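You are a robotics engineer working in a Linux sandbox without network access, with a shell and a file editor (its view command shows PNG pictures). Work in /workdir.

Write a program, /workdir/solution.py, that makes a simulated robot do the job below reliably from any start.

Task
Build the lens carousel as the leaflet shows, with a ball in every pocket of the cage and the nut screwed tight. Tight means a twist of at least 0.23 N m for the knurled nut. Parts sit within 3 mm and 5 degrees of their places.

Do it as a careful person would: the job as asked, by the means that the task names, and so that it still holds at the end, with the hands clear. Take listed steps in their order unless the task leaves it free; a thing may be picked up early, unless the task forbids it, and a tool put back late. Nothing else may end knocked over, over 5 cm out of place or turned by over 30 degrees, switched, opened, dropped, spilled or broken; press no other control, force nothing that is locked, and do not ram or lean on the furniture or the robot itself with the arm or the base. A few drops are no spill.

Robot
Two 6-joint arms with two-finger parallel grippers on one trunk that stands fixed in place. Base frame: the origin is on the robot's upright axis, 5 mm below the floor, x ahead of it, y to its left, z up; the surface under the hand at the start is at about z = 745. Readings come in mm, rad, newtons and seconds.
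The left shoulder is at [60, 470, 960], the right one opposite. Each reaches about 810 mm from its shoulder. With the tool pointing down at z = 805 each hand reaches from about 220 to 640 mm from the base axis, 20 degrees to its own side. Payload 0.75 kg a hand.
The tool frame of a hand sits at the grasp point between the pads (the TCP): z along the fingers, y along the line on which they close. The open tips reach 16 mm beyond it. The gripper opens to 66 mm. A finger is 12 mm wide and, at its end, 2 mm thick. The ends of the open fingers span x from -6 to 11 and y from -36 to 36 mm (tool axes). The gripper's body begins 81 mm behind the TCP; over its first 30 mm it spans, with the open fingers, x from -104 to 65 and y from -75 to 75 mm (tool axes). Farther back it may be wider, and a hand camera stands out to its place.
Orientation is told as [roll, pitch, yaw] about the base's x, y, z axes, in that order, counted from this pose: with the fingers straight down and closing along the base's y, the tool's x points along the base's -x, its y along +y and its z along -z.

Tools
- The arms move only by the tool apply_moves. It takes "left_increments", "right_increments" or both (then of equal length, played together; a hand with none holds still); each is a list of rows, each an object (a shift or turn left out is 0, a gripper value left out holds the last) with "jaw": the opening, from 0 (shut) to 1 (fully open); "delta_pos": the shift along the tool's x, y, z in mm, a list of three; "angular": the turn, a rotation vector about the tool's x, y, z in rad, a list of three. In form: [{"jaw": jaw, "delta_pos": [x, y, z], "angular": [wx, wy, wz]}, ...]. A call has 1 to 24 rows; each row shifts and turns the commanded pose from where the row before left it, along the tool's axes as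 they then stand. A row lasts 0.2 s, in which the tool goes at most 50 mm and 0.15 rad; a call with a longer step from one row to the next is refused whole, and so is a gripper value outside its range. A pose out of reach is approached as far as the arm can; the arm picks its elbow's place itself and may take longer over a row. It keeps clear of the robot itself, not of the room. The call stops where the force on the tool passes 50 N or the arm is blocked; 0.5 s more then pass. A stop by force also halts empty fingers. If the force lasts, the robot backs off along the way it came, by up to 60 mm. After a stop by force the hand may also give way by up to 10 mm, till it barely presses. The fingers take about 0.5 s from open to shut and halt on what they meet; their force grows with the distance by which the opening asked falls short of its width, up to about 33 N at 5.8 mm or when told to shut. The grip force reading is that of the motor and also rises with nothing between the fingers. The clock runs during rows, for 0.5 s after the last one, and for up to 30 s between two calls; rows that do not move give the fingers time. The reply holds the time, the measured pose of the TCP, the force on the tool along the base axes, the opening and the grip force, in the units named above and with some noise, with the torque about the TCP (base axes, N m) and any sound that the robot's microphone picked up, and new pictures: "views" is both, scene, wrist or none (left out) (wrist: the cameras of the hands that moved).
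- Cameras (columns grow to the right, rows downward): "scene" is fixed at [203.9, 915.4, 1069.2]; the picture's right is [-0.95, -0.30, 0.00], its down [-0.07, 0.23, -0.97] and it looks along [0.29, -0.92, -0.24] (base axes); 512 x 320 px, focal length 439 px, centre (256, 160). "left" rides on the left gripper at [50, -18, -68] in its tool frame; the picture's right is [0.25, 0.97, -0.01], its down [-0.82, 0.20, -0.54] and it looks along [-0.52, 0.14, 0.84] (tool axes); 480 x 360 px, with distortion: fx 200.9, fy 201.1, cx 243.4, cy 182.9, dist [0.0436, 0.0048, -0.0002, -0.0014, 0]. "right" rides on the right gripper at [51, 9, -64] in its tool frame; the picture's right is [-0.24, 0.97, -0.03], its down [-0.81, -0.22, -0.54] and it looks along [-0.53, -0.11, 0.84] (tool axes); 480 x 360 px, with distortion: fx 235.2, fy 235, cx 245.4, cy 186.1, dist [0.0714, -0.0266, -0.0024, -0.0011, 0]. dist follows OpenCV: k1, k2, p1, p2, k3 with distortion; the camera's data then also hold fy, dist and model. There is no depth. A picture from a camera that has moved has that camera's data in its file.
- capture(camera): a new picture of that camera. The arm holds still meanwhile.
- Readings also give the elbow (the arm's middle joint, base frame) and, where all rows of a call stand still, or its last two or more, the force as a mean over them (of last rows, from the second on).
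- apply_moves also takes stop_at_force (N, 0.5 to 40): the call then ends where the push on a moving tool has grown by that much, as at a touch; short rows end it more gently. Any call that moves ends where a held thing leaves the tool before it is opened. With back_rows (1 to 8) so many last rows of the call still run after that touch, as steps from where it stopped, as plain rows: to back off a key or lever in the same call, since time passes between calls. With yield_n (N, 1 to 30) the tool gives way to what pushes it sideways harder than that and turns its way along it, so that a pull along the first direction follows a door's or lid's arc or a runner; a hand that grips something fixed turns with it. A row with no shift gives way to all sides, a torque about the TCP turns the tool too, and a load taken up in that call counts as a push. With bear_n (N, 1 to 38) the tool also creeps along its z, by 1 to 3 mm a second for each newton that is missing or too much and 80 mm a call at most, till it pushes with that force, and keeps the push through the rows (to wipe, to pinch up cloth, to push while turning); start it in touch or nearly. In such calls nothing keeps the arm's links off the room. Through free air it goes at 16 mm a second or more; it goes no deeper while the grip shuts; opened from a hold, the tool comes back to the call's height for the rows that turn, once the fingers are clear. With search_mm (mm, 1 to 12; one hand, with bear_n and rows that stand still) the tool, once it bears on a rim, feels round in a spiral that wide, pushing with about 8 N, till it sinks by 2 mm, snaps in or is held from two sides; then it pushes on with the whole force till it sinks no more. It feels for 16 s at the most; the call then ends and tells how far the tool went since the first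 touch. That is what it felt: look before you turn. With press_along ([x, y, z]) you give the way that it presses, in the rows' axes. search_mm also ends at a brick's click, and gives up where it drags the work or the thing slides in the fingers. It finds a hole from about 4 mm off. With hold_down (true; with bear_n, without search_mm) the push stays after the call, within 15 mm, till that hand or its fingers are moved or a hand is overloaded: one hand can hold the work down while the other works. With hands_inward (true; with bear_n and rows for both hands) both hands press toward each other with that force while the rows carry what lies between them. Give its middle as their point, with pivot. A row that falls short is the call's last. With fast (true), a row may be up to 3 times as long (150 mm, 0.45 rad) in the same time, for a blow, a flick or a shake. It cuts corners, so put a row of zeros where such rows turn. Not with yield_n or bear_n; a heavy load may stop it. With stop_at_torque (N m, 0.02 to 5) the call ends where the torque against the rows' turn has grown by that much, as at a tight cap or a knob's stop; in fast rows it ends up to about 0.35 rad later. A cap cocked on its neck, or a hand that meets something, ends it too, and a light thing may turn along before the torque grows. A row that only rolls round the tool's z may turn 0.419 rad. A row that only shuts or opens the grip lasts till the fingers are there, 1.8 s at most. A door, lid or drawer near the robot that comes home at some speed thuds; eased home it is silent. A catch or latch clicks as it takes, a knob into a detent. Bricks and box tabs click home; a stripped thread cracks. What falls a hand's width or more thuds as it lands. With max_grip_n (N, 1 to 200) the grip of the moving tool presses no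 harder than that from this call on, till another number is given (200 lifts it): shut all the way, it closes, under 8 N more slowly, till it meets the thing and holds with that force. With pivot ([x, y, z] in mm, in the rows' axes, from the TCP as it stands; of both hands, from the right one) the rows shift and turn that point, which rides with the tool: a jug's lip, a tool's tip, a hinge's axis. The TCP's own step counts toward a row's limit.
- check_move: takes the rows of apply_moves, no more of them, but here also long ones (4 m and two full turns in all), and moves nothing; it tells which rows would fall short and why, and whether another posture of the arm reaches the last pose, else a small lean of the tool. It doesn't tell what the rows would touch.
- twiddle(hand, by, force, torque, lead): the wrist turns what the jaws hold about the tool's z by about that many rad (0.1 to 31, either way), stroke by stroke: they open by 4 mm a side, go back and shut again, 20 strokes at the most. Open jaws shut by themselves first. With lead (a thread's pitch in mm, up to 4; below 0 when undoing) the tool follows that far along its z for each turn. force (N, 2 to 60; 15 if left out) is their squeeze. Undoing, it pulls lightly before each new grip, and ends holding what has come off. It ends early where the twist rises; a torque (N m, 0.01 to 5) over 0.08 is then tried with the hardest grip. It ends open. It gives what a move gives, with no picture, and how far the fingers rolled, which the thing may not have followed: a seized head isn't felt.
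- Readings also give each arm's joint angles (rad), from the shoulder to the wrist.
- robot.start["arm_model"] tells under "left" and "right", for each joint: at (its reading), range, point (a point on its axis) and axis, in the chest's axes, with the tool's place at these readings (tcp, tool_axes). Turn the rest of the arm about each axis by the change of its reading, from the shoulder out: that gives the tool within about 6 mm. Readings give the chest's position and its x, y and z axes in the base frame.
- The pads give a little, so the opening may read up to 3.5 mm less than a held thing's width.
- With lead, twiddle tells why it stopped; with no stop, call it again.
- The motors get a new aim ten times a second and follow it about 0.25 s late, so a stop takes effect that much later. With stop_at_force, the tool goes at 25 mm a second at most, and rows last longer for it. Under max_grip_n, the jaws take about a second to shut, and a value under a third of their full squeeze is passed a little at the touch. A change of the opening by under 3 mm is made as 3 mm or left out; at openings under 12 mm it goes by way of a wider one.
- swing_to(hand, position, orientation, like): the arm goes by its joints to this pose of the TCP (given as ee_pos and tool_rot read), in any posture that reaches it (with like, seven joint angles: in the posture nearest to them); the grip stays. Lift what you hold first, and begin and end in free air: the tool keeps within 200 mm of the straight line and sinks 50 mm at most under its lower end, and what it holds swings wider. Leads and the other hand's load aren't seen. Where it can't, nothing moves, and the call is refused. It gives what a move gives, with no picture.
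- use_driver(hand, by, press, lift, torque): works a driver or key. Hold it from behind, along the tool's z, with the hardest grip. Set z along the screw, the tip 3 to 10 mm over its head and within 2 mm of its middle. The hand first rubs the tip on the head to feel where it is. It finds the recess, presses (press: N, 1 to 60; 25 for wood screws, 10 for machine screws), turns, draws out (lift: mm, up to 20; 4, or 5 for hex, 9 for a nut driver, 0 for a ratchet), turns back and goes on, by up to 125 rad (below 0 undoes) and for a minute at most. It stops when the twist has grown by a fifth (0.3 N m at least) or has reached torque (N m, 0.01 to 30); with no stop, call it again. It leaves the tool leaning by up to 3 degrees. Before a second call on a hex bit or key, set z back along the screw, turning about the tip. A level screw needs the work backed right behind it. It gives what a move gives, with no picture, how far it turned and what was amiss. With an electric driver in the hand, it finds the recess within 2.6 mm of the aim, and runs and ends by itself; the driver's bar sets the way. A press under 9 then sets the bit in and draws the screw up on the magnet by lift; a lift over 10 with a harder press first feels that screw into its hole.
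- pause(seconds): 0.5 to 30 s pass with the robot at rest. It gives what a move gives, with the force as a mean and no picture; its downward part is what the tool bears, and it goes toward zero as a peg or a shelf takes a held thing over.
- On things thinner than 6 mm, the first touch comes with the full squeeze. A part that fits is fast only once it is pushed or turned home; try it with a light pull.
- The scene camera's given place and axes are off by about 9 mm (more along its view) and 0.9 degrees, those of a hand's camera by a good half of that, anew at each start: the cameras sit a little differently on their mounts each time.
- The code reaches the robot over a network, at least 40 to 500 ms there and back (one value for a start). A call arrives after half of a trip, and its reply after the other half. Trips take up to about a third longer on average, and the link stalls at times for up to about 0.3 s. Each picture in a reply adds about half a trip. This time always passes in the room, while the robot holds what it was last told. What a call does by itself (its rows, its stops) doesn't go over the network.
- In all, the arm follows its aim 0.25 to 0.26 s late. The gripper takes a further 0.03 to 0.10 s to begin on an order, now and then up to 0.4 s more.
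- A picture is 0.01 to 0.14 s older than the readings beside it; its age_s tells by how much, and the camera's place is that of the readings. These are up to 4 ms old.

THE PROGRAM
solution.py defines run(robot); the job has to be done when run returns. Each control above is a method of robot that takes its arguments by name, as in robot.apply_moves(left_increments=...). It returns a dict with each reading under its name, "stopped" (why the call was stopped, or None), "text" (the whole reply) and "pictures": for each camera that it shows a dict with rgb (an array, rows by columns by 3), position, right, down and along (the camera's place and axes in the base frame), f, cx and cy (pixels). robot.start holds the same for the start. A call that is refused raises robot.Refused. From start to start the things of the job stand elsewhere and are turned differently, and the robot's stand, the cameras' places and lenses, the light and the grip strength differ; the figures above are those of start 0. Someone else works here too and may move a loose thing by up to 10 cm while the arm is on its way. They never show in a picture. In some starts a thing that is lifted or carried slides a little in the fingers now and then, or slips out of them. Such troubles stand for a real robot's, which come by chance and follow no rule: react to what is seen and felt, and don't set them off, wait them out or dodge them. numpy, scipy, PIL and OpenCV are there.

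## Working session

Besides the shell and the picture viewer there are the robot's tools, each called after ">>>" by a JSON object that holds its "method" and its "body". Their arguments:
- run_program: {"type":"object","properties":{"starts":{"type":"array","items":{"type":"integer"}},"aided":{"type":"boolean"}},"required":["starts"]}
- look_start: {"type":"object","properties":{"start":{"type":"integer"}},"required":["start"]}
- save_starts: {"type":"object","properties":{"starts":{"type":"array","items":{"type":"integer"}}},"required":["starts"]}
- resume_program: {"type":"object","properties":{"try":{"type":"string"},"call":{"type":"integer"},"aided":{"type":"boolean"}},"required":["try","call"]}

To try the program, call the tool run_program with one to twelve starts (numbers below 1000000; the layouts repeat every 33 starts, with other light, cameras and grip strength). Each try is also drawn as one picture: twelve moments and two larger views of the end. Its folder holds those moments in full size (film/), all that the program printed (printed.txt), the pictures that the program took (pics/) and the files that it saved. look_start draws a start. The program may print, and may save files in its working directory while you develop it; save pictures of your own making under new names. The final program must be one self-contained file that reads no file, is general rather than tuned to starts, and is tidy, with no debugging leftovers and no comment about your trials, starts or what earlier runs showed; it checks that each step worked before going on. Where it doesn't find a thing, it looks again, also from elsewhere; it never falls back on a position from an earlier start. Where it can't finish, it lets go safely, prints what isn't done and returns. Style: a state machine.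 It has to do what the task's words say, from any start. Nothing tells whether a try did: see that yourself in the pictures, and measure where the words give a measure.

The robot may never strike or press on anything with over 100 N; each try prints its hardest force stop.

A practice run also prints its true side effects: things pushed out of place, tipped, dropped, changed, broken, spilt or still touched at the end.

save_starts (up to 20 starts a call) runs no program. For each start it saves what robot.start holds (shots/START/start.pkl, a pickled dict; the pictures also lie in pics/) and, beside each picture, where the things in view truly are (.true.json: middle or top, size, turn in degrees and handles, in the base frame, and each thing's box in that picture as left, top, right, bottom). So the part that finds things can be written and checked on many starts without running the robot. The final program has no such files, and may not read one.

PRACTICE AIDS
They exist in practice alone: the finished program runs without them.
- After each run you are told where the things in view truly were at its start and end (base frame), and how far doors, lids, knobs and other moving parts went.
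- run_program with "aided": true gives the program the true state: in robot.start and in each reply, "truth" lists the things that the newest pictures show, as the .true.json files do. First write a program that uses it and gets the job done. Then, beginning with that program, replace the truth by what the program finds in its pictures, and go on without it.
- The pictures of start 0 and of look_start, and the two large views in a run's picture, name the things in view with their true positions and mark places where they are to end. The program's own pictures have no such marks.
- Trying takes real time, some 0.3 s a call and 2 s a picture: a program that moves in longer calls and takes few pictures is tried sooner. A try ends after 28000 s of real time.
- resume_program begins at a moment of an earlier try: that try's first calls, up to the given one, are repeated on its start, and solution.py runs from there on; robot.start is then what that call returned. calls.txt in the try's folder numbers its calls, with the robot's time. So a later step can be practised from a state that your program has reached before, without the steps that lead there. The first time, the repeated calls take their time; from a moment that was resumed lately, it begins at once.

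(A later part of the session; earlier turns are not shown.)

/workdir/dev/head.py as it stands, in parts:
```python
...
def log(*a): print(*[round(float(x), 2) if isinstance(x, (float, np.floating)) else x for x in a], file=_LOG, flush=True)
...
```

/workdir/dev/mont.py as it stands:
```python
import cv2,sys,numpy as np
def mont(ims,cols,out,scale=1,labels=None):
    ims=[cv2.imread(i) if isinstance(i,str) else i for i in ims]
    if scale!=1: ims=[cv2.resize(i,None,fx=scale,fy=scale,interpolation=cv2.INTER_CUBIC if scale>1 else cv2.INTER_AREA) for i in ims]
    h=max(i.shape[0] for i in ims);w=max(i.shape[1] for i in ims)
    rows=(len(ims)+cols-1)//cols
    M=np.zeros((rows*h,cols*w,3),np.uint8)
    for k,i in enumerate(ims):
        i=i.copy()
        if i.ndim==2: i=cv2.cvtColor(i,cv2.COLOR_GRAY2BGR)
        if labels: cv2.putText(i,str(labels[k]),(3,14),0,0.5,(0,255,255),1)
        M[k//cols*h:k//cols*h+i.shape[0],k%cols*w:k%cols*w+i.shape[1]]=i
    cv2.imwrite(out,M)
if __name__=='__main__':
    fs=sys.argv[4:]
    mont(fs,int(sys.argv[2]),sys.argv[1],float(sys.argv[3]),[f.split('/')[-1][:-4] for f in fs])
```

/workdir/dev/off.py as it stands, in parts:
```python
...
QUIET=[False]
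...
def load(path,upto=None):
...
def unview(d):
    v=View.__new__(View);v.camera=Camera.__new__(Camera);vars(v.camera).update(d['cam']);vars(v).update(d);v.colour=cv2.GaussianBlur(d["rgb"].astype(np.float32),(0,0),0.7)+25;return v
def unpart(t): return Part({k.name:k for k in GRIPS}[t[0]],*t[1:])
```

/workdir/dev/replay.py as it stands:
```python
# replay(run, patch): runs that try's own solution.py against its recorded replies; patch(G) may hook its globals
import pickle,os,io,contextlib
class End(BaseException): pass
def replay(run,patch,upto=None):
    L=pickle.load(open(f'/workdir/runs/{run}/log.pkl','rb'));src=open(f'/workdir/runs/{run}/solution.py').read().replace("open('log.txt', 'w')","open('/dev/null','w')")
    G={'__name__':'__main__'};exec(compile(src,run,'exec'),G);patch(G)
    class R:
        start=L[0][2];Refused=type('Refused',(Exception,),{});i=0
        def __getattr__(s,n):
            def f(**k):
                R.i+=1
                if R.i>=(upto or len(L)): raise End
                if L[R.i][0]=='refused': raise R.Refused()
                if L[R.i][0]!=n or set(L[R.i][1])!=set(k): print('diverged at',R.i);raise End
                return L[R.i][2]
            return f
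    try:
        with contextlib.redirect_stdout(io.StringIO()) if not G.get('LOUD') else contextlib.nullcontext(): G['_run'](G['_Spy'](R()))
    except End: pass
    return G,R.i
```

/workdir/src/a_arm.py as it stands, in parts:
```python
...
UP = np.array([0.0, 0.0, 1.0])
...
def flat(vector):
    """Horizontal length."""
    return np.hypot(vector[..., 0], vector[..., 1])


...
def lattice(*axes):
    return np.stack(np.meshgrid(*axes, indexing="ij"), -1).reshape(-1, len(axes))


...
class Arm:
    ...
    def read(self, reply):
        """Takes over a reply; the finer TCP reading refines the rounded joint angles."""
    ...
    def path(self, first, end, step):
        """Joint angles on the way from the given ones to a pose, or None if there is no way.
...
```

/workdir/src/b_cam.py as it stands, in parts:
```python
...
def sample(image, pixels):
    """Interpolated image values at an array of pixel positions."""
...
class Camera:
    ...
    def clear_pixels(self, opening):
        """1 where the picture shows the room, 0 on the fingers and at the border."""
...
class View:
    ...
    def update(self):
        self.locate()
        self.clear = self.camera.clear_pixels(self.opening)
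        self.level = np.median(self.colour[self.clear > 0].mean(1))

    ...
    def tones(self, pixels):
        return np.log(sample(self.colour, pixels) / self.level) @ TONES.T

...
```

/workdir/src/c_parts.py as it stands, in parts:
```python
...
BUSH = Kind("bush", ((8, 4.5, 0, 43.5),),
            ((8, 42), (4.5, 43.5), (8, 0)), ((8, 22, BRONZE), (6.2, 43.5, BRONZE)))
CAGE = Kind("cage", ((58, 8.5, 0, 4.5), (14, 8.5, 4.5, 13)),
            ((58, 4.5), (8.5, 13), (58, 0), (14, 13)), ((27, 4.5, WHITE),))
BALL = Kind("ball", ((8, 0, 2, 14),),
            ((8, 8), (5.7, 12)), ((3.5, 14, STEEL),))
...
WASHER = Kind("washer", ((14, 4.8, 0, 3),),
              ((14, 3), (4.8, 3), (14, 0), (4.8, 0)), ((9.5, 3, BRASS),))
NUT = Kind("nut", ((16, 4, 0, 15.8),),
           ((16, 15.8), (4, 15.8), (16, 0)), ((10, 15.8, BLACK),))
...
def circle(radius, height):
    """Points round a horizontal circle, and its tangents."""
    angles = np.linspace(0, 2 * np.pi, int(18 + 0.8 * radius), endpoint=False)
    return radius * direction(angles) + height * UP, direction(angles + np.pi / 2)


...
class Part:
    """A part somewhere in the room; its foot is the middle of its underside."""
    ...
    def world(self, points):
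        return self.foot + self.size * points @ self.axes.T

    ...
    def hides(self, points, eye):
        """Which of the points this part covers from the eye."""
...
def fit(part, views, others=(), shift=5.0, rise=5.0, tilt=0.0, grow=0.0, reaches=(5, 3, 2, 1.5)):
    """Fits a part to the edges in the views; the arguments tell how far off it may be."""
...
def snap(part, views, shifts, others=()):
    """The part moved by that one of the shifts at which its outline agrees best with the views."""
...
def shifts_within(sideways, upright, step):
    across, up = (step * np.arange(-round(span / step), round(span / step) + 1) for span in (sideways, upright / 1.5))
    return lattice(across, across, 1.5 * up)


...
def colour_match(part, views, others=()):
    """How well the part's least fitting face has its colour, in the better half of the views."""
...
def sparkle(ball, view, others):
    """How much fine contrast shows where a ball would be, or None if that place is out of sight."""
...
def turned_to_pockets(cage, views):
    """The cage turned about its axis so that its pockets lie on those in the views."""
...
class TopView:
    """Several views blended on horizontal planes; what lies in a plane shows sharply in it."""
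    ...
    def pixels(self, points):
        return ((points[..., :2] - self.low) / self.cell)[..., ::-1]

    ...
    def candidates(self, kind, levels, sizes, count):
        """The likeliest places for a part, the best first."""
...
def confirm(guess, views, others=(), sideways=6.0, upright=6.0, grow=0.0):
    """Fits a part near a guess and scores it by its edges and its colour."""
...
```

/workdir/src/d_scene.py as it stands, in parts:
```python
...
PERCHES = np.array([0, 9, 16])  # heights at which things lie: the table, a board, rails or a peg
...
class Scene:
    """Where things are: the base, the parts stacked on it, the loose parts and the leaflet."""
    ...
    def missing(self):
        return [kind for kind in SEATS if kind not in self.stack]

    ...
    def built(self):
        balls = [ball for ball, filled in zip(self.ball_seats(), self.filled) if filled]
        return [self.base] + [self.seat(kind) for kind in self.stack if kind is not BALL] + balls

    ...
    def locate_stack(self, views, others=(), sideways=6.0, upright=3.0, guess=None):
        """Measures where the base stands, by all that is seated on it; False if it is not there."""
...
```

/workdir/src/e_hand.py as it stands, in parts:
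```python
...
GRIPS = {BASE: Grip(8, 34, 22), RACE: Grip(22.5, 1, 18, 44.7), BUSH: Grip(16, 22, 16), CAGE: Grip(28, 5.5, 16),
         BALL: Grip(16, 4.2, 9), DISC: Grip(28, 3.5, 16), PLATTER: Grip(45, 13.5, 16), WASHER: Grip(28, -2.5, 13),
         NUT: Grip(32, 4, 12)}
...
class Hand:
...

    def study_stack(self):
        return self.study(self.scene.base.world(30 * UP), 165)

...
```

```bash
cd /workdir && for s in 33 35 37 41 44 45; do echo "--- $s"; grep 'seat?' runs/020_start$s/log.txt | awk '{print}' | python3 -c "
import sys,re
for l in sys.stdin:
    v=[float(x) for x in re.findall(r'-?\d+\.?\d*',l)]
    if v[4]>0.3: print(l.strip()[6:110])"; done
```

```text
--- 33
race [-0.3 -1.4  3.1] 2.21 0.8 1.0 [(430, 61, 762, 0, 62)]
race [-0.7  0.1  1.3] 1.08 0.84 1.0 [(414, 51, 762, 0, 62)]
bush [0.1 0.8 0.1] 0.0 0.56 0.48 [(413, 51, 768, 0, 40)]
cage [-0.1 -0.4  1.1] 0.44 0.77 1.0 [(415, 53, 768, 0, 132)]
--- 35
race [-2.4 -1.9  0.1] 2.48 0.76 1.0 [(388, 104, 749, 0, -96)]
race [-0.8  0.3  1.3] 0.8 0.85 0.99 [(388, 104, 749, 0, -96)]
bush [0.  0.4 1.6] 0.0 0.54 0.57 [(388, 104, 756, 0, -55)]
cage [-1.  -1.6  0.7] 0.14 0.71 1.0 [(387, 102, 756, 0, -162)]
disc [-3.3  1.  -6. ] 0.73 0.62 1.0 [(670, 390, 731, 0, -117)]
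disc [-3.   1.1 -5.8] 1.01 0.65 1.0 [(656, 557, 731, 0, -110)]
disc [-3.1  1.1 -6.2] 0.76 0.65 1.0 [(642, 570, 731, 0, -109)]
disc [-3.2  1.  -6.1] 0.72 0.62 1.0 [(639, 570, 731, 0, -108)]
disc [-3.5  0.9 -5.9] 0.49 0.6 1.0 [(641, 570, 731, 0, -109)]
disc [-3.4  1.  -6.1] 0.63 0.61 1.0 [(629, 570, 731, 0, -108)]
disc [-3.4  1.  -5.9] 0.58 0.62 1.0 [(593, 584, 731, 0, -106)]
disc [-1.   1.   0.9] 0.74 0.76 1.0 [(387, 104, 771, 0, -166)]
platter [-0.6  1.   0. ] 0.33 0.8 1.0 [(388, 104, 773, 0, -124)]
washer [ 1.3 -0.6  0.6] 0.0 0.4 0.49 [(389, 103, 802, 0, 39)]
washer [-0.3 -0.1  2.2] 0.0 0.75 0.95 [(389, 103, 802, 0, 39)]
nut [ 0.5 -0.6  2.5] 0.0 0.57 0.73 [(388, 103, 812, 0, -142)]
--- 37
race [-0.4 -0.3  2.6] 0.86 0.82 1.0 [(366, 16, 758, 0, 100)]
bush [-0.2 -0.2  0.1] 0.0 0.62 0.76 [(365, 16, 763, 0, 139)]
cage [ 0.5 -0.9  1.2] 0.33 0.85 1.0 [(365, 15, 763, 0, -142)]
disc [-1.9 -1.7 -7. ] 2.59 0.65 1.0 [(317, -166, 750, 0, 32)]
disc [-0.9 -1.5  0.8] 0.76 0.71 1.0 [(364, 14, 777, 0, 40)]
platter [-1.2  0.8 -0. ] 0.17 0.76 1.0 [(364, 16, 780, 0, 90)]
washer [ 0.4 -0.1  0.7] 0.0 0.79 0.95 [(364, 16, 806, 0, -77)]
nut [ 0.3 -0.5  5. ] 0.0 0.72 1.0 []
--- 41
race [-0.6  1.1  1.9] 0.9 0.84 0.99 [(312, 193, 766, 0, -50)]
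--- 44
race [ 4.6 -3.9  5.4] 4.19 0.78 1.0 [(367, 190, 761, 5, -71)]
race [-0.3  0.8  0. ] 0.87 0.86 1.0 [(361, 195, 754, 0, 18)]
bush [ 0.2 -0.7 -0.8] 0.0 0.7 0.78 [(362, 194, 759, 0, 43)]
cage [-0.8 -1.1  1.6] 0.36 0.69 1.0 [(361, 195, 759, 0, -166)]
disc [-1.1 -0.7  0.7] 0.6 0.73 1.0 [(361, 194, 773, 0, 81)]
platter [-0.1  0.8 -0.4] 0.02 0.84 1.0 [(361, 196, 775, 0, -76)]
washer [ 0.4 -1.8  1.2] 0.0 0.68 0.96 [(362, 194, 800, 0, -91)]
nut [ 0.1 -1.2  3. ] 0.0 0.75 1.0 []
--- 45
race [ 1.6  3.2 -3.2] 3.59 0.33 0.72 [(440, 73, 771, 5, -49)]
race [5.3 0.5 1.5] 2.63 0.41 0.86 [(440, 73, 771, 5, -49)]
race [ 0.7 -0.6  1.6] 0.35 0.83 0.99 [(434, 68, 763, 0, -94)]
bush [1.3 1.1 0.4] 0.0 0.38 0.36 [(433, 67, 769, 0, -143)]
bush [ 0.8 -1.  -1.8] 0.0 0.72 0.76 [(433, 67, 769, 0, -143)]
cage [ 1.3  1.3 -4.5] 3.16 0.43 1.0 [(684, -296, 758, 6, 45)]
cage [-0.3 -1.9  1.1] 0.56 0.66 1.0 [(433, 67, 769, 0, 84)]
disc [-2.1 -2.9 -6.4] 2.3 0.63 1.0 [(426, -191, 755, 0, -165)]
disc [ 0.3 -0.3  0.4] 0.79 0.55 1.0 [(434, 69, 783, 0, -122)]
platter [-0.9  0.3  0. ] 0.16 0.85 1.0 [(433, 69, 785, 0, 38)]
washer [-0.   0.3  0.6] 0.0 0.47 0.57 [(433, 69, 813, 0, -77)]
washer [-0.5 -0.2  1.1] 0.0 0.65 0.88 [(433, 69, 813, 0, -77)]
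nut [0.9 0.3 2.1] 0.0 0.47 0.53 []
nut [ 0.7 -0.5  3. ] 0.0 0.7 0.99 []
```

```bash
cd /workdir && for s in 44 45; do n=$(grep -n 'grip race' runs/020_start$s/log.txt | head -1 | cut -d: -f1); sed -n "$n,+23p" runs/020_start$s/log.txt | cut -c1-150 | sed 's/trim \[[^]]*\]//'; done; grep -h 'past\|touch' runs/020_start*/log.txt | cut -c1-40 | sort | tr '\n' ';' | tr -s ' '
```

```text
  grip race -0.26 e [ 1.9  2.4 -0.3]
   mv l [533.1 -43.9 789.7] e [ -0.3   3.4 -10.8]  F [0.0, -0.9, -4.0] 20.8
  load race [ 0.3  3.  -0.5] at [ 4.7 41.9  1.2] tilt 0.56 score 0.68 [565.  -13.8 775.8] [(572, -13, 772, 1, -107)]
== thread_on left race 130.0 70
   mv l [532.7 -40.7 811.4] e [ 0.  -0.4 -6.7]  F [0.2, -1.2, -4.2] 20.8
   mv l [348.9 150.6 840. ] e [ 1.2 -4.5 16. ]  F [2.3, -3.9, -4.2] 20.8
  load race [ 0.   0.  -0.1] at [ 4.7 42.   1.1] tilt 1.56 score 0.77 [361.  187.2 852.1] [(368, 188, 849, 1, -72)]
  stack [359.3 190.9 739.8] moved [-0.8 -0.3 -0. ] 0.81 [(365, 191, 738, 0, -60)]
   mv l [348.2 150.3 832.5] e [-0.9  0.5 10. ]  F [0.6, -0.3, -0.4] 20.8
   mv l [348.2 150.3 768.7] e [1.9 0.6 4.9]  F [-0.6, 2.1, -0.5] 20.8
   mv l [348.2 150.3 768.7] e [1.7 0.4 3.5]  F [-0.8, 1.9, 0.1] 20.8
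   mv l [348.2 150.3 768.7] e [2.  0.6 2.7]  F [-0.4, 1.6, 0.0] 20.8
   mv l [348.2 150.3 768.7] e [0.1 0.6 1.4]  F [-1.0, 2.3, 0.3] 20.8
   mv l [348.2 150.3 757.7] e [ 1.5 -2.7  4.8]  F [-2.3, 1.5, 4.9] 20.8
   mv l [348.2 150.3 763.7] e [-1.7 -1.1 -3.1]  F [7.6, -7.4, 0.0] 20.8 press 7.437134057960846
   mv l [347.5 149.9 763.7] e [-2.3  1.  -2.9]  F [4.8, -6.5, -5.2] 20.8 press 7.437134057960846
   mv l [348.6 149.2 763.7] e [-3.   1.6 -2.1]  F [-0.8, -0.2, -1.7] 20.8 press 7.437134057960846
   mv l [349.6 150.2 763.7] e [-2.6  0.4 -1.9]  F [-2.1, -0.1, -2.3] 20.8 press 7.437134057960846
   mv l [348.2 150.3 763.7] e [-0.4  0.2 -1. ]  F [-0.2, -1.1, -4.4] 20.8 press 4
   mv l [347.8 150.5 762.7] e [ 2.1 -1.4  2.3]  F [2.3, -2.5, -4.4] 20.8
   mv l [349.3 149.8 839.8] e [ 2.5 -1.7  2.5]  F [-0.1, -0.2, -1.9] 25.6
== inspect left race 154.5 87
   mv l [322.6 184.1 851.9] e [-1.2 -0.7 -1.8]  F [-1.7, 1.3, -0.7] 65.6
   mv l [363.5 228.  851.9] e [-0.6 -2.   2.4]  F [3.6, -2.2, -0.9] 65.6
  grip race 0.11 e [0.3 0.6 0.5]
   mv r [ 583.  -205.7  796. ] e [-1.3 -3.9 -7.5]  F [0.2, 0.8, -4.6] 22.2
  load race [ 0.6  0.7 -0.9] at [ 4.  45.1  1.3] tilt 0.74 score 0.66 [ 555.3 -173.   786.2] [(555, -169, 784, 1, -61)]
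== thread_on right race 119.0 73
   mv r [ 581.6 -209.8  828.7] e [-0.  -0.5 -3.4]  F [0.1, -0.1, -4.9] 22.2
   mv r [470.3  35.  852.6] e [-0.6  0.2  2. ]  F [-2.4, -3.1, -2.2] 22.2
  load race [-0.2  0.2  0. ] at [ 3.8 45.2  1.4] tilt 1.16 score 0.59 [437.8  65.6 850.1] [(435, 68, 848, 1, -49)]
  stack [437.2  65.2 746.3] moved [ 0.3 -0.2  0.1] 0.65 [(434, 68, 746, 0, -163)]
   mv r [470.6  34.6 844.6] e [ 3.4 -2.3  2.5]  F [1.9, 1.7, -0.8] 22.2
   mv r [470.6  34.6 776.1] e [-0.7  0.7 -0.7]  F [-3.3, -3.8, -0.5] 22.2
   mv r [470.6  34.6 776.1] e [-1.2 -0.1 -2. ]  F [-3.1, -4.0, -1.9] 22.2
   mv r [470.6  34.6 776.1] e [-0.7  0.7 -2.7]  F [5.5, 8.8, -3.1] 22.2
   mv r [470.6  34.6 776.1] e [-0.6 -1.3 -3.6]  F [1.3, 2.5, -4.0] 22.2
   mv r [470.6  34.6 765.1] e [-0.1  0.5  5.6]  F [-2.7, -3.9, 2.1] 22.2
   mv r [470.6  34.6 771.1] e [-0.3  0.2 -0.4]  F [0.3, 0.2, 6.5] 22.2 press 11.902458747554189
   mv r [469.9  34.2 771.1] e [-0.  -0.1 -0.3]  F [2.2, 3.9, -0.5] 22.2 press 11.902458747554189
   mv r [471.1  33.5 771.1] e [-1.2  0.5 -0.3]  F [3.6, 6.3, 1.4] 22.2 press 11.902458747554189
   mv r [472.1  34.5 771.1] e [-2.2 -1.2 -0.8]  F [-4.8, -7.6, 3.9] 22.2 press 11.902458747554189
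   mv r [470.6  34.6 771.1] e [1.8 0.4 1.4]  F [-1.3, -1.5, -3.4] 22.2 press 4
   mv r [472.4  34.9 772.5] e [3.2 3.6 9.6]  F [-3.1, -4.1, -2.8] 22.2
   mv r [472.7  35.2 846.3] e [2.6 2.1 3. ]  F [0.7, -0.4, -2.7] 27.4
== inspect right race 137.8 90
   mv r [426.8   0.7 858.8] e [0.9 1.1 1.5]  F [2.2, 2.0, -2.0] 65.9
   mv r [380.   33.7 858.8] e [-2.5  3.5  1. ]  F [4.2, 6.5, -0.8] 65.9
 past bush 0 [ 0.2 0.2 -4.3] [(361, 19; past bush 0 [ 0.3 -0.8 -4. ] [(413, 50; past bush 0 [-0.7 -0.1 -5. ] [(364, 15; past bush 1 [-1. 0. -4.4] [(387, 10; past bush 1 [-3.9 -0.2 -7.3] [(430, 65; past cage 0 [ 0.6 0.4 -5.3] [(434, 69; past cage 0 [ 0.8 0.8 -3.3] [(413, 52; past cage 0 [-0.2 0.1 -7.9] [(362, 19; past cage 0 [-0.2 -1.2 -7.9] [(366, 15; past cage 0 [-0.5 0.4 -4.5] [(365, 15; past cage 0 [-0.5 -0.3 -4.6] [(388, 10; past cage 0 [-0.7 -0.6 -5.6] [(434, 68; past cage 0 [-2.8 1.1 -8.8] [(411, 49; past cage 1 [-3.8 -0.3 -7.6] [(387, 10; past cage 2 [-3.3 -0.6 -4.1] [(361, 19; past disc 0 [ 0.2 0.4 -3.7] [(433, 69; past disc 0 [ 0.3 -1.2 -3.7] [(435, 68; past disc 0 [ 0.4 0.3 -4.4] [(363, 19; past disc 0 [ 0.7 0.5 -4. ] [(363, 19; past disc 0 [ 1.3 0.3 -4.3] [(389, 10; past disc 0 [-0.5 -0.6 -5.4] [(365, 15; past disc 0 [-0.6 0.1 -4.3] [(388, 10; past disc 0 [-0.8 0.5 -5.7] [(364, 15; past nut 0 [ 0. -0.4 -4.2] [] [(362, ; past nut 0 [-1.2 -0.4 -5. ] [] [(364, ; past nut 0 [-2. -0.2 -7.9] [(388, 103; past nut 1 [-1.5 -0.3 -4.1] [] [(434, ; past platter 0 [ 0. -0.1 -4. ] [(434,; past platter 0 [ 0.5 -0.8 -4.2] [(364,; past platter 0 [ 0.8 -0.1 -5.6] [(362,; past platter 0 [ 0.9 0.4 -5.3] [(363,; past platter 0 [-0.3 0.1 -4.9] [(434,; past platter 0 [-0.5 -0.3 -6. ] [(388,; past platter 0 [-0.9 -0. -7.4] [(388,; past platter 0 [-0.9 -0.3 -4.5] [(363,; past race 0 [ 0.1 0.4 -4.3] [(363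, 19; past washer 0 [-0.5 -0.7 -5.7] [(388, ; past washer 0 [-0.7 -0.4 -7. ] [(433, ; past washer 0 [-0.8 -0.7 -5.4] [(364, ; past washer 1 [ 0.2 0.8 -5.1] [(361, ; touch [-5. 3.5 0.7]; touch [-5.3 4.2 0.3]; touch [-7.5 2. 1.2]; touch [3.8 5.9 0.5];
```

```bash
cd /workdir
cat dev/off.py dev/grab.py; du -sh runs; df -h /workdir | tail -1; free -g | head -2
```

```text
# offline harness: exec the sources, rebuild views from a log.pkl
import glob,pickle,types,sys,time
import numpy as np
sys.path.insert(0,'/workdir/dev')
from mont import mont
np.set_printoptions(precision=1,suppress=True,linewidth=220)
QUIET=[False]
def log(*a):
    if not QUIET[0]: print(*[round(float(x),2) if isinstance(x,(float,np.floating)) else x for x in a])
def truth(n): return ''
for _f in sorted(glob.glob('/workdir/src/[a-m]_*.py')): exec(compile(open(_f).read(),_f,'exec'))
def load(path,upto=None):
    L=pickle.load(open(f'/workdir/runs/{path}/log.pkl','rb'));rb=types.SimpleNamespace(start=L[0][2])
    arms=[Arm(rb,'right'),Arm(rb,'left')];cams={a.side:Camera(a) for a in arms};V=[];T={}
    for i,(n,k,o) in enumerate(L):
        if 'left_ee_pos' in o: last=o
        for h,p in (o.get('pictures') or {}).items():
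            if h in cams:
                cams[h].arm.read(last);v=View(cams[h],p);v.call=i;v.truth=o.get('truth') or [];V.append(v)
                if len(V)<=22:
                  for t in v.truth:
                    nm=t['name'].split()[-1];c=np.r_[t['centre'][:2],t['foot_top_z'][0] if nm!='ball' and t['tilt']<2 else t['centre'][2]-t['size'][2]/2,t['tilt'],t['yaw'],t['size'][0]]
                    if all(flat(c-d)>5 for d in T.setdefault(nm,[])): T[nm].append(c)
        if upto and len(V)>=upto: break
    return arms,cams,V,T
def calib(arms,cams,V):
    for c in cams.values(): c.fit_mount([v for v in V if v.camera is c])
    for v in V: v.update()
    return calibrate(arms,V)
def unview(d):
    v=View.__new__(View);v.camera=Camera.__new__(Camera);vars(v.camera).update(d['cam']);vars(v).update(d);v.colour=cv2.GaussianBlur(d["rgb"].astype(np.float32),(0,0),0.7)+25;return v
def unpart(t): return Part({k.name:k for k in GRIPS}[t[0]],*t[1:])
# grab.py runs... -> tmp/pk_<run>.pkl : the inputs of every read_pockets call with true occupancy
exec(open('/workdir/dev/replay.py').read())
import sys,numpy as np
def vw(v): c=v.camera;return dict(rgb=v.rgb,eye=v.eye,axes=v.axes,clear=v.clear,level=v.level,cam={k:x for k,x in vars(c).items() if k!='arm'})
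def pt(p): return (p.kind.name,p.foot,p.size,p.axes)
for run in sys.argv[1:]:
    D=[]
    def patch(G):
        old=G['Scene'].read_pockets
        def new(s,views,others=()):
            old(s,views,others);c=G['truth']('cage')
            if c: D.append(([vw(v) for v in views],[pt(p) for p in (*others,s.base,s.seat(G['BUSH']))],[pt(b) for b in s.ball_seats()],[any(np.hypot(*(np.array(t[:2])-c[0][:2]-(b.foot-s.base.foot)[:2]))<7 and t[2]<c[0][2]+12 for t in G['truth']('l ball')) for b in s.ball_seats()],s.filled.copy()))
        G['Scene'].read_pockets=new
    print(run,replay(run,patch)[1],len(D));pickle.dump(D,open(f'/workdir/tmp/pk_{run}.pkl','wb'))
2.2G	runs
/dev/vda        252G  3.8G   78G   5% /
               total        used        free      shared  buff/cache   available
Mem:               3           0           3           0           0           3
```

```bash
cd /workdir && cat > dev/dump.py <<'E'
# dump.py runs... -> tmp/st_<run>.pkl : every study (and the first survey) with its views, scene state and truth; load with off.studies(run)
exec(open('/workdir/dev/replay.py').read())
import sys,numpy as np
def pt(p): return (p.kind.name,p.foot,p.size,p.axes,p.score)
for run in sys.argv[1:]:
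    D=[]
    def patch(G):
        def vw(v): c=v.camera;return dict(rgb=v.rgb,eye=v.eye,axes=v.axes,opening=v.opening,level=v.level,call=v.call,truth=v.truth,side=c.arm.side,cam={k:x for k,x in vars(c).items() if k!='arm'})
        def sc(s): return dict(base=pt(s.base),size=s.size,leaflet=s.leaflet,outline=s.outline,stack=[k.name for k in s.stack],loose=[pt(p) for p in s.loose],cage_axes=s.cage_axes,filled=s.filled.copy())
        vi=G['View'].__init__
        def ni(s,*a): vi(s,*a);s.call=len(G['_CALLS'])-1;s.truth=G['_T'].get('t',[])
        G['View'].__init__=ni
        old=G['Hand'].study
        def new(s,point,distance):
            v=old(s,point,distance);f=sys._getframe(1);f=f.f_back if f.f_code.co_name=='study_stack' else f
            D.append(dict(state=f.f_code.co_name,point=point,views=[vw(x) for x in v],scene=sc(s.scene)));return v
        G['Hand'].study=new
        fl=G['Scene'].find_loose
        def nf(s,top): fl(s,top);D.append(dict(state='survey',point=None,views=[vw(x) for x in top.views],scene=sc(s)))
        G['Scene'].find_loose=nf
    print(run,replay(run,patch)[1],len(D),flush=True);pickle.dump(D,open(f'/workdir/tmp/st_{run}.pkl','wb'))
E
cat >> dev/off.py <<'E'
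def studies(run,states=None):
    K={k.name:k for k in GRIPS}
    for d in pickle.load(open(f'/workdir/tmp/st_{run}.pkl','rb')):
        if states and d['state'] not in states: continue
        s=Scene.__new__(Scene);vars(s).update(d['scene']);s.base=unpart(s.base);s.stack=[K[n] for n in s.stack];s.loose=[unpart(p) for p in s.loose];s.duds=[]
        V=[unview(v) for v in d['views']]
        for v in V: v.clear=v.camera.clear_pixels(v.opening)
        T={}
        for v in V:
            for t in v.truth:
                nm=t['name'].split()[-1];c=np.r_[t['centre'][:2],t['foot_top_z'][0] if nm!='ball' and t['tilt']<2 else t['centre'][2]-t['size'][2]/2,t['tilt'],t['yaw'],t['size'][0]]
                if all(flat(c-e)>5 for e in T.setdefault(nm,[])): T[nm].append(c)
        yield types.SimpleNamespace(state=d['state'],point=d['point'],views=V,scene=s,T=T,run=run)
E
export OMP_NUM_THREADS=1; (python dev/dump.py 020_start33 020_start35 020_start37 > tmp/d1.txt 2>&1 &) ; time python dev/dump.py 020_start41 020_start44 020_start45; cat tmp/d1.txt; grep -h '^real' runs/020*/log.txt
```

```text
020_start41 1141 196
020_start44 852 88
020_start45 1225 151
020_start33 883 75
020_start35 1079 107
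020_start37 603 49
real 926.51 cpu 44.18
real 1200.39 cpu 61.21
real 783.02 cpu 33.76
real 1300.48 cpu 107.52
real 1140.49 cpu 46.94
real 1462.02 cpu 78.16
real	3m26.442s
user	3m24.765s
sys	0m2.739s
```

```bash
cd /workdir && cat > tmp/balls.py <<'E'
exec(open('dev/off.py').read());QUIET[0]=True
out=[]
for run in sys.argv[2:]:
    n=0
    for d in studies(run,('take','search')):
        s=d.scene
        if d.state=='search':
            n+=1
            if n>14 and n%4: continue
        top=TopView(d.views,d.point-100,d.point+100,1.1)
        for g in top.candidates(BALL,s.table+s.size*PERCHES,[s.size],5):
            if flat(g.foot-s.base.foot)<70: continue
            p=confirm(g,d.views)
            ds=[(flat(t[:3]-p.foot),abs(t[2]-p.foot[2])) for t in d.T.get('ball',[])]+[(99,99)];m=min(ds)
            lab=1 if m[0]<9 and m[1]<5 else -1 if m[0]<25 else 0
            if p.score>0.2 or lab==1:
                out.append((run,d.views[0].call,lab,(p.kind.name,p.foot,p.size,p.axes,p.score),flat(p.foot-d.point),g.score))
pickle.dump(out,open(sys.argv[1],'wb'));print(len(out))
E
export OMP_NUM_THREADS=1; (python tmp/balls.py tmp/b1.pkl 020_start33 020_start35 020_start37 &) ; time python tmp/balls.py tmp/b2.pkl 020_start41 020_start44 020_start45; sleep 3
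cat > tmp/bv.py <<'E'
exec(open('dev/off.py').read());QUIET[0]=True
B=pickle.load(open('tmp/b1.pkl','rb'))+pickle.load(open('tmp/b2.pkl','rb'));C=[]
for run in sorted({b[0] for b in B}):
    for d in studies(run,('take','search')):
        for b in B:
            if b[0]==run and b[1]==d.views[0].call:
                p=unpart(b[3]);cr=[];ok=[];si=[];dist=[]
                for v in d.views:
                    c=p.world(8*UP);s=(v.eye-c)/np.linalg.norm(v.eye-c);r=np.cross(UP,s);r/=np.linalg.norm(r);dn=np.cross(r,s)
                    g=lattice(*[np.linspace(-14,14,57)]*2);px=v.pixels(c+p.size*g@[dn,r]);cr.append(sample(v.colour,px).reshape(57,57,3)/v.level);ok.append(sample(v.clear,px).reshape(57,57));si.append(s);dist.append(np.linalg.norm(v.eye-c))
                C.append(dict(run=run,call=b[1],lab=b[2],score=p.score,foot=p.foot,crops=cr,ok=ok,sight=si,dist=dist,off=b[4],sp=[sparkle(p,v,[]) for v in d.views],col=colour_match(p,d.views)))
pickle.dump(C,open('tmp/bc.pkl','wb'))
E
python tmp/bv.py; cat > tmp/bs.py <<'E'
import pickle,numpy as np,cv2
C=pickle.load(open('tmp/bc.pkl','rb'))
def sheet(L,f,cols=12):
    ims=[]
    for c in L:
        im=np.clip(np.hstack(c['crops'])*125-15,0,255).astype(np.uint8)[:,:,::-1];im=np.pad(im,((12,0),(0,4),(0,0)))
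        cv2.putText(im,f(c),(0,10),0,.36,(0,255,255));ims.append(im)
    ims+=[ims[0]*0]*(-len(ims)%cols)
    return np.vstack([np.hstack(ims[i:i+cols]) for i in range(0,len(ims),cols)])
if __name__=='__main__':
    T=sorted([c for c in C if c['lab']==1],key=lambda c:c['score']);F=sorted([c for c in C if c['lab']==0],key=lambda c:-c['score']);print(len(T),len(F))
    f=lambda c:f"{c['run'][-2:]} {c['score']:.2f} "+' '.join(str(int(100*(x or 0))) for x in c['sp'])
    cv2.imwrite('tmp/m.png',np.vstack([sheet(T[:24]+T[24::len(T)//40][:36],f),sheet(F[:48],f)]))
E
python tmp/bs.py
```

```text
242
296
140 374
real	0m22.193s
user	0m21.619s
sys	0m0.418s
```

View /workdir/tmp/m.png

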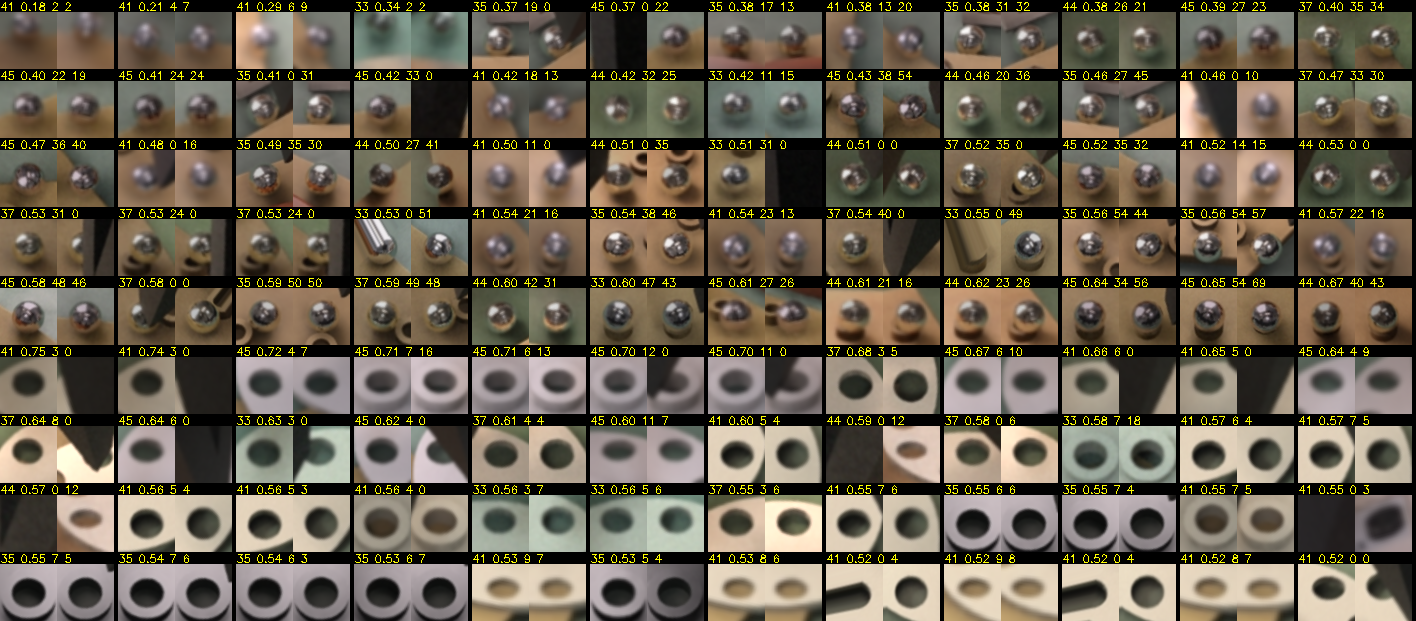

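```bash
cd /workdir && cat > tmp/bs2.py <<'E'
import sys;sys.path.insert(0,'tmp');from bs import *
def feats(c):
    F=[]
    for cr,ok in zip(c['crops'],c['ok']):
        y,x=np.mgrid[-28:29,-28:29]*.5;r=np.hypot(x,y+.5)
        if not ok[r<5].all(): continue
        g=np.log(cr).mean(2);inner=r<4
        bp=cv2.GaussianBlur(g,(0,0),1)-cv2.GaussianBlur(g,(0,0),3)
        ring=(r>4.5)&(r<6)
        F.append((bp[inner].max(),np.median(abs(bp[inner])),np.percentile(g[inner],90)-np.median(g[ring]),np.percentile(g[inner],90),bp[inner].mean()))
    return np.mean(F,0) if F else np.zeros(5)
for c in C: c['f']=feats(c);c['s']=np.mean([x for x in c['sp'] if x is not None] or [0])
T=[c for c in C if c['lab']==1];F=[c for c in C if c['lab']==0]
np.set_printoptions(precision=2,suppress=True)
for nm,f in [('score',lambda c:c['score']),('sparkle',lambda c:c['s'])]+[(i,lambda c,i=i:c['f'][i]) for i in range(5)]+[('s*f2',lambda c:c['score']*np.clip(c['f'][2]/.5,0,1)),('s*f2*sp',lambda c:c['score']*np.clip(c['f'][2]/.5,0,1)*np.clip(c['s']/.2,0,1))]:
    print(nm,np.percentile([f(c) for c in T],[0,2,5,10,50]),np.percentile([f(c) for c in T if c['off']<15],[0,5]),np.percentile([f(c) for c in F],[50,90,95,99,100]))
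k=lambda c:c['score']*np.clip(c['f'][2]/.5,0,1)
f=lambda c:f"{c['run'][-2:]} {c['score']:.2f} {c['f'][2]:.2f} {int(100*c['s'])}"
cv2.imwrite('tmp/m.png',np.vstack([sheet(sorted(T,key=k)[:24],f),sheet(sorted(F,key=k)[::-1][:24],f)]))
E
python tmp/bs2.py
```

```text
score [0.18 0.33 0.38 0.41 0.53] [0.4  0.46] [0.34 0.54 0.59 0.71 0.75]
sparkle [0.   0.   0.07 0.13 0.34] [0.13 0.3 ] [0.07 0.2  0.25 0.43 0.54]
0 [0.   0.02 0.11 0.15 0.3 ] [0.16 0.23] [0.08 0.25 0.26 0.3  0.42]
1 [0.   0.01 0.04 0.05 0.1 ] [0.06 0.09] [0.03 0.12 0.13 0.22 0.28]
2 [-0.09 -0.02  0.    0.15  0.46] [0.31 0.36] [0.11 0.76 0.83 0.89 0.93]
3 [-0.36 -0.31 -0.12 -0.05  0.22] [-0.13 -0.07] [-0.39  0.18  0.31  0.51  0.58]
4 [-0.06 -0.05 -0.04 -0.03 -0.01] [-0.04 -0.02] [-0.01  0.11  0.12  0.13  0.13]
s*f2 [0.   0.   0.   0.17 0.48] [0.31 0.36] [0.07 0.43 0.46 0.48 0.5 ]
s*f2*sp [0.   0.   0.   0.1  0.46] [0.3  0.33] [0.02 0.33 0.38 0.46 0.48]
```

View /workdir/tmp/m.png

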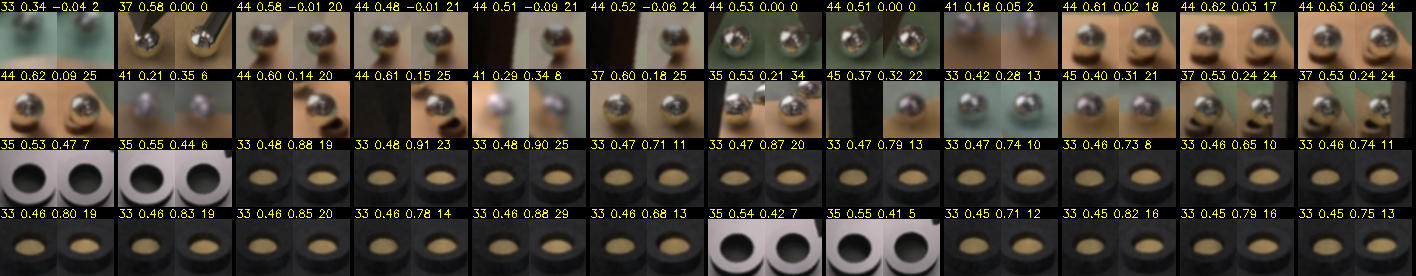

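```bash
cd /workdir && cat > tmp/col.py <<'E'
exec(open('dev/off.py').read());QUIET[0]=True
sys.path.insert(0,'tmp')
C=[]
for run in sys.argv[1:]:
    cnt={}
    for d in studies(run,('take','search','inspect')):
        s=d.scene
        if 'base' in d.T: off=s.base.foot-d.T['base'][0][:3]
        if flat(off)>12: continue
        for kind in (BUSH,WASHER,NUT):
            for t in d.T.get(kind.name,[]):
                foot=t[:3]+off;key=(kind.name,d.state,flat(foot-s.base.foot)<9)
                if flat(foot-d.point)>110 or cnt.get(key,0)>=3 or (kind in s.stack): continue
                cnt[key]=cnt.get(key,0)+1
                others=s.built() if key[2] else []
                p=confirm(Part(kind,foot,s.size),d.views,others,4.5,4);cm=colour_match(p,d.views,others);cr=[];tones=[]
                for v in d.views:
                    c=p.world(kind.height/2*UP);u=(v.eye-c)/np.linalg.norm(v.eye-c);r=np.cross(UP,u);r/=np.linalg.norm(r);dn=np.cross(r,u)
                    g=lattice(*[np.linspace(-26,26,57)]*2);px=v.pixels(c+p.size*g@[dn,r]);cr.append(sample(v.colour,px).reshape(57,57,3)/v.level)
                    for radius,height,_ in kind.colours:
                        pts=p.world(circle(radius,height)[0]);px=v.pixels(pts);sh=sample(v.clear,px)>0
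                        for o in (*others,p): sh&=~o.hides(pts,v.eye)
                        if sh.sum()>3: tones.append(np.median(v.tones(px[sh]),0))
                C.append(dict(run=run,kind=kind.name,score=p.score,cm=cm,crops=cr,tones=np.array(tones),tilt=t[3],key=key))
pickle.dump(C,open('tmp/cc.pkl','wb'))
from bs import sheet
np.set_printoptions(precision=2);ims=[]
for k in ('bush','washer','nut'):
    L=sorted([c for c in C if c['kind']==k],key=lambda c:c['score']);print(k,len(L),np.percentile([c['score'] for c in L],[10,25,50]))
    ims.append(sheet(L[:24],lambda c:f"{c['run'][-2:]} {c['score']/max(c['cm'],1e-3)**.5:.2f} {c['cm']:.2f}"))
    for c in L[:7]: print(c['run'][-2:],c['key'][1:],round(c['cm'],2),c['tilt'],c['tones'].round(2).astype(float).round(2).tolist())
cv2.imwrite('tmp/m.png',np.vstack(ims))
E
OMP_NUM_THREADS=1 python tmp/col.py 020_start{33,35,37,41,44,45}
```

```text
bush 18 [0.46 0.47 0.57]
45 ('inspect', np.True_) 0.36 0.0 [[-0.43, 0.2, 0.11], [0.17, 0.17, 0.23], [-0.23, 0.17, 0.08], [0.37, 0.03, -0.04]]
41 ('take', np.False_) 0.44 0.0 [[-0.56, 0.14, 0.26], [-0.61, 0.32, 0.41], [-0.51, 0.18, 0.36], [-0.41, 0.43, 0.55]]
41 ('search', np.False_) 0.3 0.0 [[-0.64, 0.11, 0.33], [0.38, 0.29, 0.58], [-0.53, 0.14, 0.36], [0.08, 0.4, 0.65]]
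41 ('search', np.False_) 0.29 0.0 [[-0.61, 0.14, 0.33], [0.42, 0.25, 0.52], [-0.59, 0.16, 0.4], [0.12, 0.39, 0.65]]
41 ('take', np.False_) 0.43 0.0 [[-0.55, 0.13, 0.28], [-0.57, 0.34, 0.42], [-0.51, 0.18, 0.35], [-0.41, 0.42, 0.54]]
41 ('take', np.False_) 0.44 0.0 [[-0.58, 0.18, 0.34], [-0.65, 0.33, 0.41], [-0.5, 0.19, 0.36], [-0.4, 0.43, 0.55]]
35 ('inspect', np.True_) 0.57 0.0 [[-0.12, 0.18, 0.21], [0.53, 0.04, 0.06], [-0.3, 0.3, 0.35], [0.18, 0.27, 0.46]]
washer 24 [0.5  0.63 0.72]
44 ('inspect', np.True_) 0.36 0.0 [[0.43, 0.1, 0.41], [0.87, 0.02, -0.0]]
35 ('inspect', np.True_) 0.49 0.0 [[0.34, 0.09, 0.69], [0.61, 0.02, 0.03]]
45 ('inspect', np.True_) 0.57 0.0 [[0.03, 0.3, 0.82], [0.55, 0.01, -0.07]]
44 ('take', np.False_) 1.0 0.0 [[-0.53, 0.36, 0.83], [-0.43, 0.37, 0.91]]
44 ('search', np.True_) 0.91 0.0 [[-0.48, 0.44, 1.04], [-0.45, 0.44, 1.13]]
45 ('take', np.False_) 1.0 0.0 [[-0.82, 0.47, 1.05], [-0.81, 0.46, 1.03]]
45 ('search', np.True_) 0.9 0.0 [[-0.55, 0.55, 1.41], [-0.66, 0.51, 1.31]]
nut 16 [0.57 0.59 0.76]
37 ('take', np.False_) 0.0 0.0 []
35 ('inspect', np.True_) 0.73 0.0 [[0.22, 0.04, 0.06], [-0.2, 0.05, 0.06]]
41 ('take', np.False_) 1.0 0.0 [[-1.01, 0.03, 0.01], [-0.87, 0.07, 0.02]]
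41 ('take', np.False_) 1.0 0.0 [[-1.06, 0.02, 0.01], [-0.84, 0.07, 0.02]]
41 ('take', np.False_) 1.0 0.0 [[-1.06, 0.03, 0.0], [-0.86, 0.07, 0.03]]
44 ('take', np.False_) 1.0 0.0 [[-0.92, 0.07, 0.09], [-0.65, 0.08, 0.1]]
37 ('take', np.False_) 1.0 0.0 [[-0.99, 0.06, 0.12], [-0.7, 0.09, 0.16]]
```

View /workdir/tmp/m.png

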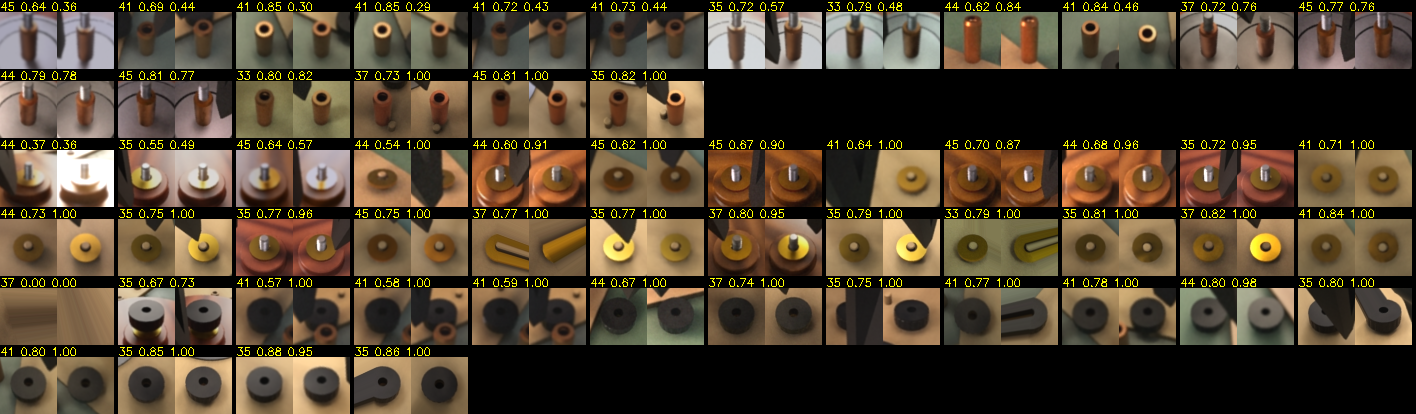

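```bash
cd /workdir && cat > tmp/seat.py <<'E'
exec(open('dev/off.py').read());QUIET[0]=True
R={}
for run in sys.argv[1:]:
    for d in studies(run,('inspect',)):
        s=d.scene
        if 'base' not in d.T: continue
        b=d.T['base'][0];full=list(s.stack)
        for st in (full,full[:-1])[:1+bool(full)]:
            s.stack=list(st);kind=s.missing[0]
            if kind is BALL or (kind is CAGE and s.filled.any()): continue
            t=d.T.get(kind.name,[None])[0]
            lab=(t is None and kind is NUT and 'washer' not in d.T) or (t is not None and flat(t[:3]-b[:3])<3 and t[3]<2)
            if st!=full and len(s.missing)>1 and any(flat(u[:3]-b[:3])<20 for u in d.T.get(s.missing[1].name,[])): continue
            if not s.locate_stack(d.views,[s.seat(kind)]): continue
            seat,play=(s.seat(NUT,75),6) if kind is NUT else (s.seat(kind),2)
            o=s.built();p=snap(seat,d.views,shifts_within(1.5,play,0.75),o)
            if kind is CAGE: p=turned_to_pockets(p,d.views)
            p=fit(p,d.views,o,1,1,reaches=(2,1.5));m=p.foot-seat.foot
            R.setdefault((kind.name,bool(lab)),[]).append((p.score,colour_match(p,d.views,o),flat(m),m[2],int(run[-2:]),d.views[0].call))
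np.set_printoptions(precision=2)
for k in sorted(R):
    a=np.array(R[k]);i=a[:,0].argmin() if k[1] else a[:,0].argmax();print(k,len(a),*[np.percentile(a[:,j],[0,50,100]) for j in range(4)],a[i,4:])
E
OMP_NUM_THREADS=1 python tmp/seat.py 020_start{33,35,37,41,44,45}
```

```text
('bush', False) 8 [-0.09  0.06  0.13] [0. 0. 0.] [1.77 2.47 3.39] [-2.18  2.11  2.59] [ 41. 944.]
('bush', True) 8 [0.6  0.73 0.83] [0.35 0.58 0.78] [0.18 0.75 1.38] [-2.86  0.08  1.38] [ 44. 161.]
('cage', False) 2 [0.23 0.29 0.34] [1. 1. 1.] [0.98 1.15 1.33] [-2.87 -2.78 -2.69] [ 45. 320.]
('cage', True) 8 [0.66 0.8  0.85] [1. 1. 1.] [0.29 1.18 1.79] [0.55 1.09 1.45] [ 45. 356.]
('disc', False) 9 [0.21 0.46 0.57] [1. 1. 1.] [2.08 2.75 2.83] [-3.24 -2.78 -2.11] [ 35. 552.]
('disc', True) 8 [0.54 0.74 0.76] [0.99 1.   1.  ] [0.31 1.25 1.6 ] [-0.42  0.69  1.39] [ 45. 632.]
('nut', False) 6 [0.19 0.68 0.75] [0.05 0.76 1.  ] [0.65 1.19 2.34] [-5.74  1.38  4.18] [ 44. 827.]
('nut', True) 1 [0.67 0.67 0.67] [0.72 0.72 0.72] [0.76 0.76 0.76] [1.15 1.15 1.15] [  35. 1044.]
('platter', False) 4 [0.2  0.2  0.23] [0.16 0.19 0.22] [0.98 1.21 1.54] [-2.67 -2.27 -1.35] [ 44. 580.]
('platter', True) 8 [0.61 0.78 0.85] [0.56 1.   1.  ] [0.43 0.91 1.35] [-0.49 -0.06  0.62] [ 44. 619.]
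('race', False) 13 [0.13 0.33 0.43] [0.   0.   0.72] [0.46 1.11 2.08] [-2.81 -2.13  2.46] [44. 89.]
('race', True) 16 [0.67 0.84 0.88] [0.99 1.   1.  ] [0.62 1.09 2.04] [-0.96  1.84  2.67] [ 45. 136.]
('washer', False) 4 [0.01 0.09 0.16] [0.01 0.05 0.33] [0.39 2.03 2.52] [-2.22 -1.36  2.02] [ 44. 619.]
('washer', True) 13 [0.17 0.58 0.8 ] [0.05 0.48 0.96] [0.15 1.23 1.95] [-2.4   0.92  1.75] [ 45. 969.]
```

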